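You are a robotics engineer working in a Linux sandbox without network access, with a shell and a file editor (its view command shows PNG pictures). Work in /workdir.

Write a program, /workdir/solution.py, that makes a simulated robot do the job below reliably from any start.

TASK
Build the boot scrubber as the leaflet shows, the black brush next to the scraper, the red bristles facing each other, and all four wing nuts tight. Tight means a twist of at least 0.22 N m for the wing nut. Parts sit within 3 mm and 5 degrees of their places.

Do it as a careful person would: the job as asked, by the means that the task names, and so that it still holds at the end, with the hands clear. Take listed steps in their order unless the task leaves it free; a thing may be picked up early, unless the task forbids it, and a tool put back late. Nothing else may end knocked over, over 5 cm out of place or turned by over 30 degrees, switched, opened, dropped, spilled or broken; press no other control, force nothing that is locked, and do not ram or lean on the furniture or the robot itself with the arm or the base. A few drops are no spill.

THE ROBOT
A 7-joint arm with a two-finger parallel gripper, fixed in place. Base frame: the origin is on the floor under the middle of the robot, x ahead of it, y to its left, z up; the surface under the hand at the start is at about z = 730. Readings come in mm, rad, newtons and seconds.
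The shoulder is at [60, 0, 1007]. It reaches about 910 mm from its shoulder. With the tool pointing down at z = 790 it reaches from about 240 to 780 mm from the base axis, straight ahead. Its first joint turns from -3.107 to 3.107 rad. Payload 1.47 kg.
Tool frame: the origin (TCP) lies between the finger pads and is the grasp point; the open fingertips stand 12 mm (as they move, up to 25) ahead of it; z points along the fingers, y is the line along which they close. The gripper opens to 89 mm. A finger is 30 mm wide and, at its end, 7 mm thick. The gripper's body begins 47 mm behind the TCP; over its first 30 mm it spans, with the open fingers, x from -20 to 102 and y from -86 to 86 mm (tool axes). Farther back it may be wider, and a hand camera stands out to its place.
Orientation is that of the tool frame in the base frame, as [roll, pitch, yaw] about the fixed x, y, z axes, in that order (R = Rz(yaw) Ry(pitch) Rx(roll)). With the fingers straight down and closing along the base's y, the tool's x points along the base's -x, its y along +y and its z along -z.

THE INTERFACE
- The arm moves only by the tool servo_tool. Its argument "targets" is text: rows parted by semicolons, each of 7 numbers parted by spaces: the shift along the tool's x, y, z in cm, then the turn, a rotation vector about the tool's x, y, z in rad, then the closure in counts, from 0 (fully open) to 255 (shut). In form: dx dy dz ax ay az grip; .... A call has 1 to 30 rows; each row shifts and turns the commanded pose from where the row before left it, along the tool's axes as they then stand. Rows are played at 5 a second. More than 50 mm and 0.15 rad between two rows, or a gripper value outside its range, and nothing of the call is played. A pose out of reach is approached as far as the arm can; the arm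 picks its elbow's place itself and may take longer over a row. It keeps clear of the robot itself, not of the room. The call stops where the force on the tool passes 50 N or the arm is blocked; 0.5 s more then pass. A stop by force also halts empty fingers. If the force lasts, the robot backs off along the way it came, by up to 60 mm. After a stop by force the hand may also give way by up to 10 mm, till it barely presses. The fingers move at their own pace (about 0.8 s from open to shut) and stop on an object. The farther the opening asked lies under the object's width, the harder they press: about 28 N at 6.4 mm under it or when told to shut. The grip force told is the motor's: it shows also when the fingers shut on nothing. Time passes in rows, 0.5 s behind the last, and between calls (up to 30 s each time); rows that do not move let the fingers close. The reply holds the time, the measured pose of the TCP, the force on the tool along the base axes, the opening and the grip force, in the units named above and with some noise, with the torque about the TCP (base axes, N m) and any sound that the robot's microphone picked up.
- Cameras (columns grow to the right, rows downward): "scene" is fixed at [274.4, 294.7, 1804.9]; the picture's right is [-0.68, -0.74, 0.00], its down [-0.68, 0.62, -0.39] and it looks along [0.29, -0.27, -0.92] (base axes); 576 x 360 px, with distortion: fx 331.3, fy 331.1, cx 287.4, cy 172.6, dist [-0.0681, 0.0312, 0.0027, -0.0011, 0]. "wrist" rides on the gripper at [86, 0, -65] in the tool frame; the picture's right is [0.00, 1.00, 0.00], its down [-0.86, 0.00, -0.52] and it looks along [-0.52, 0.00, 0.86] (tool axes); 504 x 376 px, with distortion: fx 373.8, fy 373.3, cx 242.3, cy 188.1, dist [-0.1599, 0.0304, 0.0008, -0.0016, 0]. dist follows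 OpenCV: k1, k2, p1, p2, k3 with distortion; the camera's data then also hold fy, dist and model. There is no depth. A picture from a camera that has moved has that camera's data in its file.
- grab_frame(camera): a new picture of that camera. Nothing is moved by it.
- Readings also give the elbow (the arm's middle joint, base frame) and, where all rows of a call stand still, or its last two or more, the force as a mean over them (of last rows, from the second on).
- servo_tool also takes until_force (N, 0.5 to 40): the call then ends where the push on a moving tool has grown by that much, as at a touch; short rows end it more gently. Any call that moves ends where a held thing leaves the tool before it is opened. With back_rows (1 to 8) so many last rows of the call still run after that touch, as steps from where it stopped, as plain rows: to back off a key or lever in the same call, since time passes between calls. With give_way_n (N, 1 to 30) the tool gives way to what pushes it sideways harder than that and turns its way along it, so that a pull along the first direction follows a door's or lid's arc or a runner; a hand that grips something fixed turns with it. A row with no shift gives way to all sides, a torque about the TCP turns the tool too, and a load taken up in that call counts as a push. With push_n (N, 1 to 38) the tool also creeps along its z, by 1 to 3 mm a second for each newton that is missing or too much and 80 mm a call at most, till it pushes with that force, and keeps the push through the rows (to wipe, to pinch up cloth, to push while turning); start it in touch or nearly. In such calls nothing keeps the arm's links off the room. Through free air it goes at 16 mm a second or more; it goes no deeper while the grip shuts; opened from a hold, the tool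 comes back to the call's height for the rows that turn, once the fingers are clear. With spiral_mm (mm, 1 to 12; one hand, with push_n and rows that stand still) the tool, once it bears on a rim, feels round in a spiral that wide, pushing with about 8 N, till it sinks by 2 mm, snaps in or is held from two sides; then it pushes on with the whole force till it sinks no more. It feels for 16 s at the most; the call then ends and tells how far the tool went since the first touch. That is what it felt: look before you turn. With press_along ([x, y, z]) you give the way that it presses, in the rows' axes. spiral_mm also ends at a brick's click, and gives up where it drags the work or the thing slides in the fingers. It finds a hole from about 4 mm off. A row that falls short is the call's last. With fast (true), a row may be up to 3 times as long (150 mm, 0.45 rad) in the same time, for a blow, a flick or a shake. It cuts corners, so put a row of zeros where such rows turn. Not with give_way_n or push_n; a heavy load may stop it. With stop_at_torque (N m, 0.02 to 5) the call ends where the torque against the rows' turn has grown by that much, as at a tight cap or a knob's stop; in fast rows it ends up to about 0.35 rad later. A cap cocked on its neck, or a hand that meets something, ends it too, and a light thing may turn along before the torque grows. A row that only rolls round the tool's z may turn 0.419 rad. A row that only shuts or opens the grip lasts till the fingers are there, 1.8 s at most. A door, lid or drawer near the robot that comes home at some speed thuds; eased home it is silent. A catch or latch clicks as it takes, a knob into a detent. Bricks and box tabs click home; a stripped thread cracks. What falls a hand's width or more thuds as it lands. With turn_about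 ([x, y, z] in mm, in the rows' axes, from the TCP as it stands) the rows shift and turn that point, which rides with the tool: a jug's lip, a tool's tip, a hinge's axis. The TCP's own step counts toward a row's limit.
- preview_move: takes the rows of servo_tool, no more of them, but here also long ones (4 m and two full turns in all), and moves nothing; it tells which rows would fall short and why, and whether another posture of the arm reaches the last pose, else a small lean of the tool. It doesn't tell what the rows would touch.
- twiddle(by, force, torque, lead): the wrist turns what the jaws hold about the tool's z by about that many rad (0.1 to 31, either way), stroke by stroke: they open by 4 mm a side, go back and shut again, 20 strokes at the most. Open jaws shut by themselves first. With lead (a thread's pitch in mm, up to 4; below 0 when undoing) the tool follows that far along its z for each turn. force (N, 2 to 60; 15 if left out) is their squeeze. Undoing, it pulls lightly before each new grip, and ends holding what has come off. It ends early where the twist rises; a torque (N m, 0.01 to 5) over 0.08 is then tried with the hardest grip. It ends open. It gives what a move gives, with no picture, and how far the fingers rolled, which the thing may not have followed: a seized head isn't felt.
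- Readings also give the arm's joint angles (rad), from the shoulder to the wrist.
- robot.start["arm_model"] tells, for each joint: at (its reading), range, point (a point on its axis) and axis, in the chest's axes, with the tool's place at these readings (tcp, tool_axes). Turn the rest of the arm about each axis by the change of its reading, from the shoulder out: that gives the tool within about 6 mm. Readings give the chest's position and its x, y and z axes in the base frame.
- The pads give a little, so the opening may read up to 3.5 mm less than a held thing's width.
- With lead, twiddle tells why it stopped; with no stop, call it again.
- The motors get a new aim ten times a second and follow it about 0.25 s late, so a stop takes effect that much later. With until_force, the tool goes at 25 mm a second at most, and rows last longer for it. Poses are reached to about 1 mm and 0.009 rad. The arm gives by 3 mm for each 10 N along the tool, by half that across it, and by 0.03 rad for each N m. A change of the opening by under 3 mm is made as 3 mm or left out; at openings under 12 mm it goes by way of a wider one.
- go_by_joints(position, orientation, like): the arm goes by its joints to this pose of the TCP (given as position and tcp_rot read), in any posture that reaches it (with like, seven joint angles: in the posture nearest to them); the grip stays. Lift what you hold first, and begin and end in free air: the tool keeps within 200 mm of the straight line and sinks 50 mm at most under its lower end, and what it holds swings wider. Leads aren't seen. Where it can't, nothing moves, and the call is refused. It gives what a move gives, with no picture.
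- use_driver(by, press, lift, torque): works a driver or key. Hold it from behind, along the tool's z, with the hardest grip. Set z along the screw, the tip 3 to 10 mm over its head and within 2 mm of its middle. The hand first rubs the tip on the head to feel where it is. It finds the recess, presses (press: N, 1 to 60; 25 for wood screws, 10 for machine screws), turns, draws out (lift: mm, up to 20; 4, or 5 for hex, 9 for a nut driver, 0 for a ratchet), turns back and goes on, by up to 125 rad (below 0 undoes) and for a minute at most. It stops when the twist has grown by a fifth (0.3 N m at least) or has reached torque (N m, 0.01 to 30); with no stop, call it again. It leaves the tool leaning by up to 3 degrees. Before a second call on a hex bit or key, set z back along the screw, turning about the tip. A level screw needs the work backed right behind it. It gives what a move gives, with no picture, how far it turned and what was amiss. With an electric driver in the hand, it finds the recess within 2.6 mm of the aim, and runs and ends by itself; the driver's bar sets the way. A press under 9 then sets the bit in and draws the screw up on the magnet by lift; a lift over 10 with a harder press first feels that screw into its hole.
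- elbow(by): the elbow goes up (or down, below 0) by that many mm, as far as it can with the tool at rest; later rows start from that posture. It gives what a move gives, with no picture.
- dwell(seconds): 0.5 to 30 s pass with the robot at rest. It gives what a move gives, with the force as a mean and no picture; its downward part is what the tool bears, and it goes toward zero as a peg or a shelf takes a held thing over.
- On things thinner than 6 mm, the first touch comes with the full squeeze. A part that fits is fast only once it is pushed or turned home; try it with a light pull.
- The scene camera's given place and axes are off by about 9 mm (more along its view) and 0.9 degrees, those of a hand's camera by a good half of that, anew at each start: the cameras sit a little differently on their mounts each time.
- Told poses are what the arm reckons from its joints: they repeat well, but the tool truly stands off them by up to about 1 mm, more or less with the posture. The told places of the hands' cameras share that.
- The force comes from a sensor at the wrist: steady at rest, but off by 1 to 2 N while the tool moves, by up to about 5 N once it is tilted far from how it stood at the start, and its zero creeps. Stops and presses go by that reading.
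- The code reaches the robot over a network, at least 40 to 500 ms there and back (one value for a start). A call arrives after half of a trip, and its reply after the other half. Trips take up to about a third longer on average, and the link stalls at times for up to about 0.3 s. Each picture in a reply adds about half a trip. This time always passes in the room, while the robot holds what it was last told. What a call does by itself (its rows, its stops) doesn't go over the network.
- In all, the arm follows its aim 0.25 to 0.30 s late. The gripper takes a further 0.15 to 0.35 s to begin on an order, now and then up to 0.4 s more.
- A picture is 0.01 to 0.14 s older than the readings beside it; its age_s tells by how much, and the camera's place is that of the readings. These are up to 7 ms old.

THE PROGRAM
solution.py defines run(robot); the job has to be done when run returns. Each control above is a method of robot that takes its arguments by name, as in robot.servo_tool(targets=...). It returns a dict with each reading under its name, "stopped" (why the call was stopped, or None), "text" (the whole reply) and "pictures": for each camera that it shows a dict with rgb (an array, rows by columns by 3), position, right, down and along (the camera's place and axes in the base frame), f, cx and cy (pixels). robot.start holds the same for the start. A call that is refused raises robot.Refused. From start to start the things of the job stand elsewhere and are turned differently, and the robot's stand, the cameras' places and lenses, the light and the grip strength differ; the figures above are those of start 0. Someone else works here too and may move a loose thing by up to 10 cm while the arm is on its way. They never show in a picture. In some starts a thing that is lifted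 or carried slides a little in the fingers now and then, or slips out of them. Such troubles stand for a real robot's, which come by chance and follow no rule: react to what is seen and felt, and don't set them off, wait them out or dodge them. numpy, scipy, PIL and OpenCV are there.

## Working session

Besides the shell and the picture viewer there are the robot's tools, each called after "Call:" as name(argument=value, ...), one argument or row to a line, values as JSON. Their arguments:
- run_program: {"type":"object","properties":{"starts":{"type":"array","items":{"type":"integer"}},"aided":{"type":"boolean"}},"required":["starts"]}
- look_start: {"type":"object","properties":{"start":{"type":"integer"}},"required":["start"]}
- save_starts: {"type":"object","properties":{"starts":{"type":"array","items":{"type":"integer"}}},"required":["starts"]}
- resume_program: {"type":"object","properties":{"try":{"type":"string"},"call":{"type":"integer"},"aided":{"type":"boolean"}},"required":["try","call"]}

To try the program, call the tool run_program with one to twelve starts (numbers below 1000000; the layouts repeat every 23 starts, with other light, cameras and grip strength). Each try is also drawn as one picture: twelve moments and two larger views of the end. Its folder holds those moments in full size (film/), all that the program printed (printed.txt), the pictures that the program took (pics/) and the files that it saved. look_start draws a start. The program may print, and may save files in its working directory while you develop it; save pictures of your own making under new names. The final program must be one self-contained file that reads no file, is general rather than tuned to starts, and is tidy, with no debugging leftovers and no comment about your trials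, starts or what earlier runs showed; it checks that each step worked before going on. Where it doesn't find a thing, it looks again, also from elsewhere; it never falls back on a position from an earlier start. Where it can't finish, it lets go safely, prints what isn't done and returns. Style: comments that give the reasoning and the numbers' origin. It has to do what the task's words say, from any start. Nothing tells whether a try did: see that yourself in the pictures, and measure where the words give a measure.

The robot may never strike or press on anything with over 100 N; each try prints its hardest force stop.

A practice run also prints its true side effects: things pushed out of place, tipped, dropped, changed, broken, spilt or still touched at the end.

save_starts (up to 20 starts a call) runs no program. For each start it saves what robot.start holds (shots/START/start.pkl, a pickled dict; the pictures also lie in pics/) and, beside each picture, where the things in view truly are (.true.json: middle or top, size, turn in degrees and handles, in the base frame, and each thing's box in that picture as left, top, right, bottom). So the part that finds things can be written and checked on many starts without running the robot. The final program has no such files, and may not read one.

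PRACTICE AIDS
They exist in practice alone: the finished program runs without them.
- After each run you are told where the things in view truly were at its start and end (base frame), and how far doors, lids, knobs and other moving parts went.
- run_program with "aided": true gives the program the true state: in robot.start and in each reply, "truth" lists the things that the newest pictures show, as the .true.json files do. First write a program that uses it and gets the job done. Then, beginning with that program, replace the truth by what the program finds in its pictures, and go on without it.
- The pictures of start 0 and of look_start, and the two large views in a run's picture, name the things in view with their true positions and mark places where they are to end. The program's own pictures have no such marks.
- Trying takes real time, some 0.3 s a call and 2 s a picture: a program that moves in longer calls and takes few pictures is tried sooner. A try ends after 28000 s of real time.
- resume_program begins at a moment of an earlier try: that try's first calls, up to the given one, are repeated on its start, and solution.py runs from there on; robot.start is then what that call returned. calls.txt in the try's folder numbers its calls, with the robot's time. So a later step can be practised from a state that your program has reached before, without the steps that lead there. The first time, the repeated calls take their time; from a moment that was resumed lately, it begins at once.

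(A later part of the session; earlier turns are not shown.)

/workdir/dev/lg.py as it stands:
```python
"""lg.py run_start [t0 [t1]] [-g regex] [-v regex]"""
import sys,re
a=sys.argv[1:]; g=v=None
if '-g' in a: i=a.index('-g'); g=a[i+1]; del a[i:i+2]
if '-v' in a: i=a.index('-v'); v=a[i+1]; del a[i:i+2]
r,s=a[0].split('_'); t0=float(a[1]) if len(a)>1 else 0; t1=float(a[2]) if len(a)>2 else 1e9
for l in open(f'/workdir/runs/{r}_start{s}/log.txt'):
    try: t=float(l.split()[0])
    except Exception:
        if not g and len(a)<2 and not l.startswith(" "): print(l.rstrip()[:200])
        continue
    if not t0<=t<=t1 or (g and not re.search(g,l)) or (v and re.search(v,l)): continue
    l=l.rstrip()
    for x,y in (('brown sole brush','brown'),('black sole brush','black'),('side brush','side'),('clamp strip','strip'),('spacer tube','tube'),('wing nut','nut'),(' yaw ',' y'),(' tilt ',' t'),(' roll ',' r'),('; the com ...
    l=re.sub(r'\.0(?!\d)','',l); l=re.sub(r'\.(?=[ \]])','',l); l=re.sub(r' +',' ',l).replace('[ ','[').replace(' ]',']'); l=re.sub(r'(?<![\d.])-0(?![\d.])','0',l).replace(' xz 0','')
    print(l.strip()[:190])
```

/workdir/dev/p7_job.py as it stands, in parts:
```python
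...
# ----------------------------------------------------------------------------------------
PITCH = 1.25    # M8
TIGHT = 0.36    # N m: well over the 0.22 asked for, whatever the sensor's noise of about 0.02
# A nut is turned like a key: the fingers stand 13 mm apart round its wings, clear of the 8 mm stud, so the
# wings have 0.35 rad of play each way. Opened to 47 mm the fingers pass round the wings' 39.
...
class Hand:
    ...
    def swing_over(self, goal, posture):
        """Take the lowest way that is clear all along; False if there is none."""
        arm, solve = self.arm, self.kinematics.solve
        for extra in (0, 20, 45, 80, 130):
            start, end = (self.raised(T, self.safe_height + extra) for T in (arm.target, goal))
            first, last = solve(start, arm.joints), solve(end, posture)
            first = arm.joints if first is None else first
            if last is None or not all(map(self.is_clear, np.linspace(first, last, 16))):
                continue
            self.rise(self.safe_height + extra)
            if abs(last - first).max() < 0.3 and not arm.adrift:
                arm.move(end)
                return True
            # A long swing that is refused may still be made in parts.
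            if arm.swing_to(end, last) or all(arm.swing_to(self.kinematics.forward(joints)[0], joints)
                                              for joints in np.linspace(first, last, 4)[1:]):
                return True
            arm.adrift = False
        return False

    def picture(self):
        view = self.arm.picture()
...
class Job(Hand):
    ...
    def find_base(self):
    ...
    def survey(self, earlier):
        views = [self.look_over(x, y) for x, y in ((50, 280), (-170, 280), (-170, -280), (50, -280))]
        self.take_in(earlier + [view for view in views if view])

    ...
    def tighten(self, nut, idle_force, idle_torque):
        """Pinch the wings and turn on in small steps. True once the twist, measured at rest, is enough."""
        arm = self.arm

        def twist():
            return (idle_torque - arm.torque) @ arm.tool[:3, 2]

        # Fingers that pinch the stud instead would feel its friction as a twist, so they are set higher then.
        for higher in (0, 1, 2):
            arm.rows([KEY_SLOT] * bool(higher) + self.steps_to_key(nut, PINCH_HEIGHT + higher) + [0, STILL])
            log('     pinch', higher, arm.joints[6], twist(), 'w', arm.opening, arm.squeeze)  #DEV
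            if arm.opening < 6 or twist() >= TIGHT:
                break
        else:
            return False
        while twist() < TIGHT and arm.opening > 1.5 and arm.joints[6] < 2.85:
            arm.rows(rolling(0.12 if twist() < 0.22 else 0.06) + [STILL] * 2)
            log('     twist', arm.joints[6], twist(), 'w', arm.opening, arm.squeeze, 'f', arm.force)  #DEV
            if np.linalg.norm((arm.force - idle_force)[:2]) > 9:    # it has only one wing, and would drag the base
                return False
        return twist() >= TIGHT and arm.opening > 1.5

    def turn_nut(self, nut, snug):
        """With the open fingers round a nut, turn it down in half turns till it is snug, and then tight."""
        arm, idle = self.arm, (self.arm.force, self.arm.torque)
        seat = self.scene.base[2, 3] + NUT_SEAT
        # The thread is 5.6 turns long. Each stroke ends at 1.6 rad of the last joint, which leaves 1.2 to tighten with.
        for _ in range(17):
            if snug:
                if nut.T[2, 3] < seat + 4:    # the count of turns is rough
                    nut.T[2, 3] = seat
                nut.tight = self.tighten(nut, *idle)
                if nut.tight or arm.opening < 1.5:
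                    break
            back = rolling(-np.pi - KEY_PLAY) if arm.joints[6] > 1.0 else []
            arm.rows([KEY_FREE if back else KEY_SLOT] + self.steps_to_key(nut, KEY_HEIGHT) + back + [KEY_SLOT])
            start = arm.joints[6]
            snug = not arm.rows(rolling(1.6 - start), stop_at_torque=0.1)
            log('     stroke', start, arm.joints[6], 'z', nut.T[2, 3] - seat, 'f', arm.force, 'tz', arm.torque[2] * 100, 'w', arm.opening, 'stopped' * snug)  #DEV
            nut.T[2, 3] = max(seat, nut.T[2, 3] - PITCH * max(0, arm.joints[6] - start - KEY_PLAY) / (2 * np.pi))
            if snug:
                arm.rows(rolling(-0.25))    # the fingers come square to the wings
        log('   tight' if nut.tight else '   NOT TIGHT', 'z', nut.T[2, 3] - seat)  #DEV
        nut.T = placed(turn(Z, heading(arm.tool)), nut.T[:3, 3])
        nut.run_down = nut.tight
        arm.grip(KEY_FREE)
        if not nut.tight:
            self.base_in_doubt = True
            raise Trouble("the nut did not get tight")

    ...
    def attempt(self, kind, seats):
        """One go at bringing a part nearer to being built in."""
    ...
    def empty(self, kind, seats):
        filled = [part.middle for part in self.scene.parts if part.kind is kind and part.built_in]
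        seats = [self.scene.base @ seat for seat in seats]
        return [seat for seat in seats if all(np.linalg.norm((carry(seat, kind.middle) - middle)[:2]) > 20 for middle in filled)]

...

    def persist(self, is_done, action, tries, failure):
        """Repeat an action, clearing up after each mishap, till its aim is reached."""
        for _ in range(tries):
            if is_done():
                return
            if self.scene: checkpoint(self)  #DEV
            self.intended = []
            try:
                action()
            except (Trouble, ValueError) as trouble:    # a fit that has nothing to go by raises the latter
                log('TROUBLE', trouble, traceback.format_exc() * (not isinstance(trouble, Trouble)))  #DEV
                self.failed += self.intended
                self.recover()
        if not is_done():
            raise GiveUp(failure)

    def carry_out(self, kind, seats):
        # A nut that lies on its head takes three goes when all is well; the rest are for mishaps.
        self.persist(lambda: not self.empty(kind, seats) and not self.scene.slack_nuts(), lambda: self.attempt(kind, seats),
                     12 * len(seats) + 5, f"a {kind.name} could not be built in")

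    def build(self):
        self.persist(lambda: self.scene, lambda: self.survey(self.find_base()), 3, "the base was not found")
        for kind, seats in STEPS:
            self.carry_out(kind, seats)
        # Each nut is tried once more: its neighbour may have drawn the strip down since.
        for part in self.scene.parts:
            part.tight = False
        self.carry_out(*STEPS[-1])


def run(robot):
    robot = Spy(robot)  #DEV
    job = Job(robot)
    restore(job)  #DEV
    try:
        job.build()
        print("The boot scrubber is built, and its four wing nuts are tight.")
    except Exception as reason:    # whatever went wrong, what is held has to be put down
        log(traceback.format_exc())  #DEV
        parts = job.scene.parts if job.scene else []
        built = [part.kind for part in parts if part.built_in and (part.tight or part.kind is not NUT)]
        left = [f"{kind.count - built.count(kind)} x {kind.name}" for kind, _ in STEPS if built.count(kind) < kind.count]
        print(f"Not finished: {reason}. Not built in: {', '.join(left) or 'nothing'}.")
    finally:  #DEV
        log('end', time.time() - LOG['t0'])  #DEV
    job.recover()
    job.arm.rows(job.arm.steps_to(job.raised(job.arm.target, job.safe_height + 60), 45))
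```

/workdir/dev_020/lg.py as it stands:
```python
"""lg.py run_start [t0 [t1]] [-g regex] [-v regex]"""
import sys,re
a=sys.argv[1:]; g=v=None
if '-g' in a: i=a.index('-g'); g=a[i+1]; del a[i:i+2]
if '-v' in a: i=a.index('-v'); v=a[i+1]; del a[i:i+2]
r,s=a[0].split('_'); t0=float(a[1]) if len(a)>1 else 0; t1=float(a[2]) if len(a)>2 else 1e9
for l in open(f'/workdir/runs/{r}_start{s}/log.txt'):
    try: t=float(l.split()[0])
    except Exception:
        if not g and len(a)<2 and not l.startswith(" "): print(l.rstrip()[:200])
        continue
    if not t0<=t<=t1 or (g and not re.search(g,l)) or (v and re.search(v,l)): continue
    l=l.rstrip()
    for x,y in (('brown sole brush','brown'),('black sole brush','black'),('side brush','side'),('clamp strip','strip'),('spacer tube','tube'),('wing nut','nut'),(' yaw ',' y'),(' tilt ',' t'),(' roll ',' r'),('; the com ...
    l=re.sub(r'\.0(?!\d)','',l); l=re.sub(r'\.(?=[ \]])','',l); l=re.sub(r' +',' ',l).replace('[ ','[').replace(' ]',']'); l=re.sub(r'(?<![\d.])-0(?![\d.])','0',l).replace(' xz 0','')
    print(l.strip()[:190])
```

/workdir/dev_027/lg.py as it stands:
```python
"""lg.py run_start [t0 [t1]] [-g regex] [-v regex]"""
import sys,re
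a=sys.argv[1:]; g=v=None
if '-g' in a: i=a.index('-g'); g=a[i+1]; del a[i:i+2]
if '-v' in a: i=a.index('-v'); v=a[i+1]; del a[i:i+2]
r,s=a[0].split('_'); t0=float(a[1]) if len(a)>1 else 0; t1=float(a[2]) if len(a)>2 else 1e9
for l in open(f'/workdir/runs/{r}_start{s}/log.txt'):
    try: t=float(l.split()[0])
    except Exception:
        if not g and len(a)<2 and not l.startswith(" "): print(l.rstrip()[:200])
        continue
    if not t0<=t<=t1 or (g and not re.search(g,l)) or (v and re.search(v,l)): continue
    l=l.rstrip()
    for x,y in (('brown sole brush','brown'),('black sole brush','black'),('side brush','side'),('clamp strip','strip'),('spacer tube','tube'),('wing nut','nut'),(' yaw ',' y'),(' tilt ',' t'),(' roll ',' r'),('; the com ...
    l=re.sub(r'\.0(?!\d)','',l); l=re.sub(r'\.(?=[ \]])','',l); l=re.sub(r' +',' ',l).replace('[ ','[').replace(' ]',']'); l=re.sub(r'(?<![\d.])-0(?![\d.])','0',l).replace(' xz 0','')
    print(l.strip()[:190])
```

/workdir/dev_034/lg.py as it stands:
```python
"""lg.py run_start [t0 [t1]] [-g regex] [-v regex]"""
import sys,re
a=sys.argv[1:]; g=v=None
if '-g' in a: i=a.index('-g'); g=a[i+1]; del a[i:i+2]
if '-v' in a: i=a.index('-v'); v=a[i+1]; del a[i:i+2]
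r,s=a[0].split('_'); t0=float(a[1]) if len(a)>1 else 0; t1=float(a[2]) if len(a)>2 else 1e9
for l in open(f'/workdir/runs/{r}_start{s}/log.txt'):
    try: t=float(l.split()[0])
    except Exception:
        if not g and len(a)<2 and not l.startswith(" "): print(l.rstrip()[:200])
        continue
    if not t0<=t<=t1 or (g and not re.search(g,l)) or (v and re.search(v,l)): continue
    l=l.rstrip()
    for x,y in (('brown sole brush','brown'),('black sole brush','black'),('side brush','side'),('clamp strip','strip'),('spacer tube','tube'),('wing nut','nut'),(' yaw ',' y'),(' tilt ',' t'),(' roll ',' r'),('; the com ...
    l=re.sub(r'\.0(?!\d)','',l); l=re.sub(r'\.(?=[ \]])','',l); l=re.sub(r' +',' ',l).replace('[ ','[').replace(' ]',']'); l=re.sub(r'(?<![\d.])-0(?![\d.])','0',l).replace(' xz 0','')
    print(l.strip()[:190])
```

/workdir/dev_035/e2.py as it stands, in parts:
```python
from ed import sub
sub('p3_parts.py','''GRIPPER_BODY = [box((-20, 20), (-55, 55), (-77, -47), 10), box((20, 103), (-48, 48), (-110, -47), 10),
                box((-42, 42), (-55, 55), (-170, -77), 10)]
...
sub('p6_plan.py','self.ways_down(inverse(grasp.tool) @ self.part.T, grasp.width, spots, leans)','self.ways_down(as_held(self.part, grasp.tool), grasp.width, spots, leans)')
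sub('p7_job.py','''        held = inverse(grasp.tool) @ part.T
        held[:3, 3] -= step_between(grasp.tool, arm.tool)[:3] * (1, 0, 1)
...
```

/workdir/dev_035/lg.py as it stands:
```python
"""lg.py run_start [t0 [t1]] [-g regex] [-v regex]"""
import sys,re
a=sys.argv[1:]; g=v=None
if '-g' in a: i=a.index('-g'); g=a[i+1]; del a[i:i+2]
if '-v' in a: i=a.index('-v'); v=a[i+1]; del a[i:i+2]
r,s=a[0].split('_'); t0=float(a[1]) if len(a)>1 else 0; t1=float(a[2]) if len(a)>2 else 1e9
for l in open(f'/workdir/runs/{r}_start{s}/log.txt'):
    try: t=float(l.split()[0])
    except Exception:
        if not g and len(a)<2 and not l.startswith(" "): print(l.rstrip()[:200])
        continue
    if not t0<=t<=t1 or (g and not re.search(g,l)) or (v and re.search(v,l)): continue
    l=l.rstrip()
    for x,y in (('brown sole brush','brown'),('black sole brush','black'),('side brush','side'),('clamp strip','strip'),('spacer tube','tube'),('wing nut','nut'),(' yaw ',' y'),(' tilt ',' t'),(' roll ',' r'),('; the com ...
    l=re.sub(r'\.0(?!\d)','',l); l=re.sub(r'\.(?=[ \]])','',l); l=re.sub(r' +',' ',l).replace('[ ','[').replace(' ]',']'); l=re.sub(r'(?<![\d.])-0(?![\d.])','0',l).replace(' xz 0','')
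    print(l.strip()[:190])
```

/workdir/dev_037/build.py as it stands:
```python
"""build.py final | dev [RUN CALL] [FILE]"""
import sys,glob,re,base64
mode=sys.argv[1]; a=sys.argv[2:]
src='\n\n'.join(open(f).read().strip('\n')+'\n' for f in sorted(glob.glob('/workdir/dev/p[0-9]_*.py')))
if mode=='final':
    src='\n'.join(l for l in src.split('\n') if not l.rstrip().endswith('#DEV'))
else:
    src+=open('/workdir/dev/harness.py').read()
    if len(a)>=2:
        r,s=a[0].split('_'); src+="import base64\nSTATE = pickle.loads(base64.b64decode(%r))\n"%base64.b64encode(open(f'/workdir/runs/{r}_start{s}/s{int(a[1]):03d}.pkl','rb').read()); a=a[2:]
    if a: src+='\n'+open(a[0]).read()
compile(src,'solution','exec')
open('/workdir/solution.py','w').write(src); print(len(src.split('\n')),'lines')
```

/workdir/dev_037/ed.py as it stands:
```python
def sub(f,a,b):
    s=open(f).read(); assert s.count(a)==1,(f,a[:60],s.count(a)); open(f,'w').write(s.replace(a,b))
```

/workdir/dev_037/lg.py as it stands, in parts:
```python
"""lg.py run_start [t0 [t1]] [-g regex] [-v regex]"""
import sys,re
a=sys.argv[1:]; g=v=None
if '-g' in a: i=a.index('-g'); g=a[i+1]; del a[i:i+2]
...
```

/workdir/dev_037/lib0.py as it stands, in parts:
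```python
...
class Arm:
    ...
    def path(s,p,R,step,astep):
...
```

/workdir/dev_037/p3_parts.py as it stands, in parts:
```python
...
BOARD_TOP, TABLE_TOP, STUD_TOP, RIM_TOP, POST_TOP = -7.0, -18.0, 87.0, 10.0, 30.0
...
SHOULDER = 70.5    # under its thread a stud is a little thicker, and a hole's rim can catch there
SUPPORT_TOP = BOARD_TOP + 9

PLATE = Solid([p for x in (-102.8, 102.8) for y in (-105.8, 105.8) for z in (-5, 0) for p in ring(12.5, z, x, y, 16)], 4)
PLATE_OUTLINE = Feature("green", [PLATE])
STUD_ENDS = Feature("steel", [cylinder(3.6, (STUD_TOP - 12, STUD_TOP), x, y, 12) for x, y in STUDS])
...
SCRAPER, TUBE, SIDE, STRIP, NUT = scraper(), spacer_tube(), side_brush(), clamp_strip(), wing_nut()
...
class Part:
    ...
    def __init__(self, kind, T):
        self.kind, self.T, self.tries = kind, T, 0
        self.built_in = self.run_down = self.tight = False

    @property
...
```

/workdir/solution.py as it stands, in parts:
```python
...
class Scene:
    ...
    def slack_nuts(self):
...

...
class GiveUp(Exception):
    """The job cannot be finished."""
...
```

```bash
cd /workdir/dev; python3 lg.py 030_186 400 2000 -g 'fetch nut|in hand.*8[5-9][0-9]\.|twist|pinch|tight|TIGHT|nut seen|stopped|lowered|touch|firmer|pushed|spiral|TROUBLE' | cut -c1-150 | tail -75
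```

```text
430.4 in hand 48 [0.2 0.1 0] [70 0.69] w 20 tube [753.6 132.2 879.4] y-15 t0 | [753 133 879] y55 t180
443.5 lowered [-0.7 0.1 5.3] drop 2.69 f [4.3 1 1.6]
460.2 in hand 51 [-0.1 0.1 -0.1] [52 1] w 56.8 side [685.2 118.2 878.1] y180 t0 | [684 119 878] y-90 t0
471.6 lowered [-0.2 -0.3 0.7] drop -0.07 f [0.2 -0.4 -0.7]
497.3 in hand 53 [-0.4 0.2 0.1] [52 1] w 56.8 side [684.6 -38.8 897.5] y0 t0 | [683 -37 897] y90 t0
508.7 lowered [0.2 0.1 0.9] drop -0.15 f [0.1 -0.1 -0.6]
528.5 in hand 55 [0 0.2 -0.2] [198 0.61] w 28 strip [685.2 -51.1 873.7] y0 t0 | [684 -50 874] y-90 t0
534.9 lowered [0 -0.3 6.7] drop 5.3 f [0.1 -0.3 -0.7]
556.3 in hand 57 [0 0.3 -0.3] [198 0.8] w 28 strip [685.6 132 873.6] y0 t0 | [685 133 874] y-90 t0
563.6 lowered [0.7 0.1 6.9] drop 5.31 f [0.2 -0.4 -0.5]
629 in hand 64 [0 0 -0.1] [34 0.96] w 3.6 nut [617.2 -51.5 871.5] y0 t0 | [617 -51 872] y0 t0
634.8 lowered [-0.1 0.3 -0.1] drop 0 f [0.6 -0.7 0.6] stopped
728.9 stroke -1.89 0.39 z 0.35 f [-0.2 -0.7 0.7] tz 2 w 8.8 stopped
732.2 pinch 0 0.16 -0.05 w 3.6 25.8
733.5 twist 0.26 0.22 w 3.6 25.9 f [0 0.4 0.4]
734.8 twist 0.32 0.26 w 3.6 25.6 f [0.1 0.1 1]
736.1 twist 0.37 0.28 w 4.1 25.5 f [1.3 -0.5 0.3]
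737.4 twist 0.43 0.35 w 4.1 25.6 f [1.2 -0.3 0.3]
738.7 twist 0.49 0.35 w 4.1 25.7 f [2.5 -0.5 0.4]
740 twist 0.54 0.38 w 4.1 25.5 f [2.2 -0.8 0.3]
740 tight z 0
765.2 in hand 67 DOUBT [0 0 0] [78 0.26 0.42] w 15.5 nut [449 -19.8 869.2] y94 t90 xz 17 | [453 -20 871] y120 t85
803.5 in hand 70 [-0.3 0 -0.1] [132 0.92] w 37.9 nut [403.7 0.2 869] y60 t89 xz 17 | [403 1 869] y60 t90
861.2 in hand 76 [0.1 0 -0.1] [36 0.91] w 3.6 nut [617.5 132.7 870.6] y15 t0 | [616 134 871] y-165 t0
867 lowered [0.1 0.1 0.3] drop 0 f [0.2 -0.2 0.5] stopped
961 stroke -1.88 0 z 0.32 f [0.2 -0.2 0.5] tz 1 w 8 stopped
963.8 pinch 0 -0.23 -0.02 w 3.6 25.3
965.1 twist -0.12 0.19 w 3.6 25.5 f [-0.3 -0.7 0.6]
966.4 twist -0.01 0.3 w 4.1 26 f [-0.1 -0.2 0.5]
967.7 twist 0.04 0.32 w 4.1 26.1 f [0.7 -0.4 0.6]
969 twist 0.09 0.44 w 4.1 26.1 f [-0.2 -1.1 0.4]
969 tight z 0
1032.7 in hand 83 [-0.2 0 -0.1] [36 0.94] w 3.6 nut [747.3 -51.2 871.6] y0 t0 | [747 -50 872] y0 t0
1038.1 lowered [-0.1 0.1 0.8] drop 0 f [-0.2 0 0.5]
1131.5 stroke -1.9 0.46 z 0.36 f [0 -1.9 1.4] tz 2 w 8.4 stopped
1134.3 pinch 0 0.23 -0.01 w 3.6 25.5
1135.6 twist 0.33 0.23 w 3.6 26.2 f [0.9 -0.4 0.4]
1136.8 twist 0.39 0.2 w 3.6 26 f [1.3 -1 0.4]
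1138.1 twist 0.5 0.4 w 4.1 25.4 f [-1.8 0.3 1.9]
1138.1 tight z 0
1198.4 in hand 89 [-0.3 -0.1 -0.1] [38 0.97] w 3.6 nut [751.4 131.3 871.8] y-165 t0 | [751 132 872] y-165 t1
1205.1 lowered [-0.4 0 0.1] drop 0 f [1.7 0.5 -0.5] stopped
1286.7 stroke -1.9 1.18 z 1.4 f [0.6 -0.4 0.3] tz 23 w 10.4 stopped
1290 pinch 0 0.94 -0.07 w 3.6 25.6
1291.3 twist 1.06 0 w 3.6 25.3 f [0.8 -0.2 0.4]
1292.6 twist 1.17 0.14 w 3.6 25.8 f [0.9 -0.4 0.5]
1293.9 twist 1.28 0.27 w 4.1 26.2 f [0.8 0 0.4]
1295.2 twist 1.33 0.3 w 4.1 25.9 f [-0.2 0.6 0.5]
1296.5 twist 1.39 0.37 w 4.1 25.6 f [0.8 -0.5 0.5]
1296.5 tight z 0
1302.2 nut seen 90 nut [617.5 -51.9 832.2] y142 t0 1 z 0.5 | [617 -51 831] y-38 t0
1310 pinch 0 0.56 0.12 w 3.6 25.4
1311.3 twist 0.66 0.57 w 4.1 26.3 f [-1.2 0.5 2]
1311.3 tight z 0
1316.8 nut seen 91 nut [753.5 132.1 835] y109 t0 0.99 z 3.32 | [753 133 832] y109 t0
1326.6 pinch 0 -1.7 -0.01 w 3.6 25.8
1327.9 twist -1.59 0.52 w 4.1 25.6 f [0.4 -0.4 0.7]
1327.9 tight z 0
1333.8 nut seen 92 nut [617.5 132.1 832.3] y13 t0 0.96 z 0.62 | [617 133 831] y-167 t0
1341.4 pinch 0 0 -0.06 w 3.6 25.7
1342.7 twist 0.1 0.31 w 4.1 26.3 f [-0.1 -0.5 0.9]
1344 twist 0.16 0.3 w 4.1 25.6 f [-1.2 -1.1 2.5]
1345.2 twist 0.21 0.33 w 4.1 25.8 f [-0.3 -1.1 1.8]
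1346.5 twist 0.27 0.43 w 4.1 25.9 f [1.6 -0.3 1.1]
1346.5 tight z 0
1351.4 nut seen 93 nut [753.5 -51.9 834.4] y145 t0 0.95 z 2.72 | [753 -51 831] y-34 t0
1359.3 pinch 0 0.52 -0.05 w 3.6 26.4
1360.6 twist 0.62 0.48 w 4.1 25.7 f [0.2 0 1.1]
1360.6 tight z 0
```

```bash
cd /workdir/dev; grep -n "tight\b\|\.tight\|TIGHT" p[1-6]*.py; python3 - <<'E'
from ed import sub
sub('p3_parts.py','''        self.built_in = self.run_down = self.tight = False
''','''        self.built_in = self.run_down = False
        self.twist = 0.0    # what a nut was last measured to hold

    @property
    def tight(self):
        return self.twist >= TIGHT
''')
sub('p3_parts.py','''SUPPORT_TOP = BOARD_TOP + 9
''','''SUPPORT_TOP = BOARD_TOP + 9
PITCH = 1.25    # M8
TIGHT = 0.36    # N m: well over the 0.22 asked for, whatever the sensor's noise of about 0.02
''')
sub('p7_job.py','''PITCH = 1.25    # M8
TIGHT = 0.36    # N m: well over the 0.22 asked for, whatever the sensor's noise of about 0.02
''','')
sub('p7_job.py','''"""Pinch the wings and turn on in small steps. True once the twist, measured at rest, is enough."""''','''"""Pinch the wings and turn on in small steps. Returns the twist measured at rest; 0 if the hold was bad."""''')
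sub('p7_job.py','''        else:
            return False
        while twist()''','''        else:
            return 0.0
        while twist()''')
sub('p7_job.py','''would drag the base
                return False
        return twist() >= TIGHT and arm.opening > 1.5
''','''would drag the base
                return 0.0
        return twist() if arm.opening > 1.5 else 0.0
''')
sub('p7_job.py','nut.tight = self.tighten(nut, *idle)','nut.twist = self.tighten(nut, *idle)')
sub('p7_job.py','part.tight = False','part.twist = 0.0')
sub('p7_job.py','''                self.failed += self.intended
''','''                print(f"Starting over{f' with the {self.wanted}' if self.wanted else ''}: {trouble}.")
                self.failed += self.intended
''')
E
python3 - <<'E'
import sys; sys.path.insert(0,'/workdir/dev')
from ed import sub
f='/workdir/dev/p7_job.py'
sub(f,'''                print(f"Starting over{f' with the {self.wanted}' if self.wanted else ''}: {trouble}.")
''','''                print(f"Starting over on {task}: {trouble}.")
''')
sub(f,'def persist(self, is_done, action, tries, failure):','def persist(self, task, is_done, action, tries):')
sub(f,'            raise GiveUp(failure)','            raise GiveUp(f"{task} failed too often")')
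sub(f,'''        self.persist(lambda: not self.empty(kind, seats) and not self.scene.slack_nuts(), lambda: self.attempt(kind, seats),
                     12 * len(seats) + 5, f"a {kind.name} could not be built in")''','''        self.persist(f"building in a {kind.name}", lambda: not self.empty(kind, seats) and not self.scene.slack_nuts(),
                     lambda: self.attempt(kind, seats), 12 * len(seats) + 5)''')
sub(f,'''self.persist(lambda: self.scene, lambda: self.survey(self.find_base()), 3, "the base was not found")''','''self.persist("finding the base", lambda: self.scene, lambda: self.survey(self.find_base()), 3)''')
sub(f,'''        print("The boot scrubber is built, and its four wing nuts are tight.")
''','''        twists = ", ".join(f"{part.twist:.2f}" for part in job.scene.parts if part.kind is NUT)
        print(f"The boot scrubber is built. Its wing nuts hold {twists} N m.")
''')
E
grep -n "persist\|\.tight" short.py harness.py off.py 2>/dev/null; python3 build.py final; python3 lint.py; python3 -c "
import sys; sys.dont_write_bytecode=True; sys.path.insert(0,'/workdir'); import solution; print('imports ok')"; diff /workdir/final_044.py /workdir/solution.py; cp /workdir/solution.py /workdir/final_046.py
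```

```text
p3_parts.py:173:        self.built_in = self.run_down = self.tight = False
p4_scene.py:101:        return [part for part in self.parts if part.kind is NUT and part.built_in and not part.tight]
p6_plan.py:162:    """Any level pinch that gets a small part out of a tight place."""
short.py:3:    self.persist(lambda: self.scene, lambda: self.survey(self.find_base()), 3, "the base was not found")
2212 lines
unused top ['run']
attrs stored, never read []
undefined x top
undefined y top
undefined z top
undefined p top
undefined s top
undefined side top
undefined solid top
imports ok
377a378,379
> PITCH = 1.25    # M8
> TIGHT = 0.36    # N m: well over the 0.22 asked for, whatever the sensor's noise of about 0.02
532c534,539
<         self.built_in = self.run_down = self.tight = False
---
>         self.built_in = self.run_down = False
>         self.twist = 0.0    # what a nut was last measured to hold
> 
>     @property
>     def tight(self):
>         return self.twist >= TIGHT
1590,1591d1596
< PITCH = 1.25    # M8
< TIGHT = 0.36    # N m: well over the 0.22 asked for, whatever the sensor's noise of about 0.02
2026c2031
<         """Pinch the wings and turn on in small steps. True once the twist, measured at rest, is enough."""
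---
>         """Pinch the wings and turn on in small steps. Returns the twist measured at rest; 0 if the hold was bad."""
2038c2043
<             return False
---
>             return 0.0
2042,2043c2047,2048
<                 return False
<         return twist() >= TIGHT and arm.opening > 1.5
---
>                 return 0.0
>         return twist() if arm.opening > 1.5 else 0.0
2054c2059
<                 nut.tight = self.tighten(nut, *idle)
---
>                 nut.twist = self.tighten(nut, *idle)
2164c2169
<     def persist(self, is_done, action, tries, failure):
---
>     def persist(self, task, is_done, action, tries):
2172a2178
>                 print(f"Starting over on {task}: {trouble}.")
2176c2182
<             raise GiveUp(failure)
---
>             raise GiveUp(f"{task} failed too often")
2180,2181c2186,2187
<         self.persist(lambda: not self.empty(kind, seats) and not self.scene.slack_nuts(), lambda: self.attempt(kind, seats),
<                      12 * len(seats) + 5, f"a {kind.name} could not be built in")
---
>         self.persist(f"building in a {kind.name}", lambda: not self.empty(kind, seats) and not self.scene.slack_nuts(),
>                      lambda: self.attempt(kind, seats), 12 * len(seats) + 5)
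2184c2190
<         self.persist(lambda: self.scene, lambda: self.survey(self.find_base()), 3, "the base was not found")
---
>         self.persist("finding the base", lambda: self.scene, lambda: self.survey(self.find_base()), 3)
2189c2195
<             part.tight = False
---
>             part.twist = 0.0
2197c2203,2204
<         print("The boot scrubber is built, and its four wing nuts are tight.")
---
>         twists = ", ".join(f"{part.twist:.2f}" for part in job.scene.parts if part.kind is NUT)
>         print(f"The boot scrubber is built. Its wing nuts hold {twists} N m.")
```

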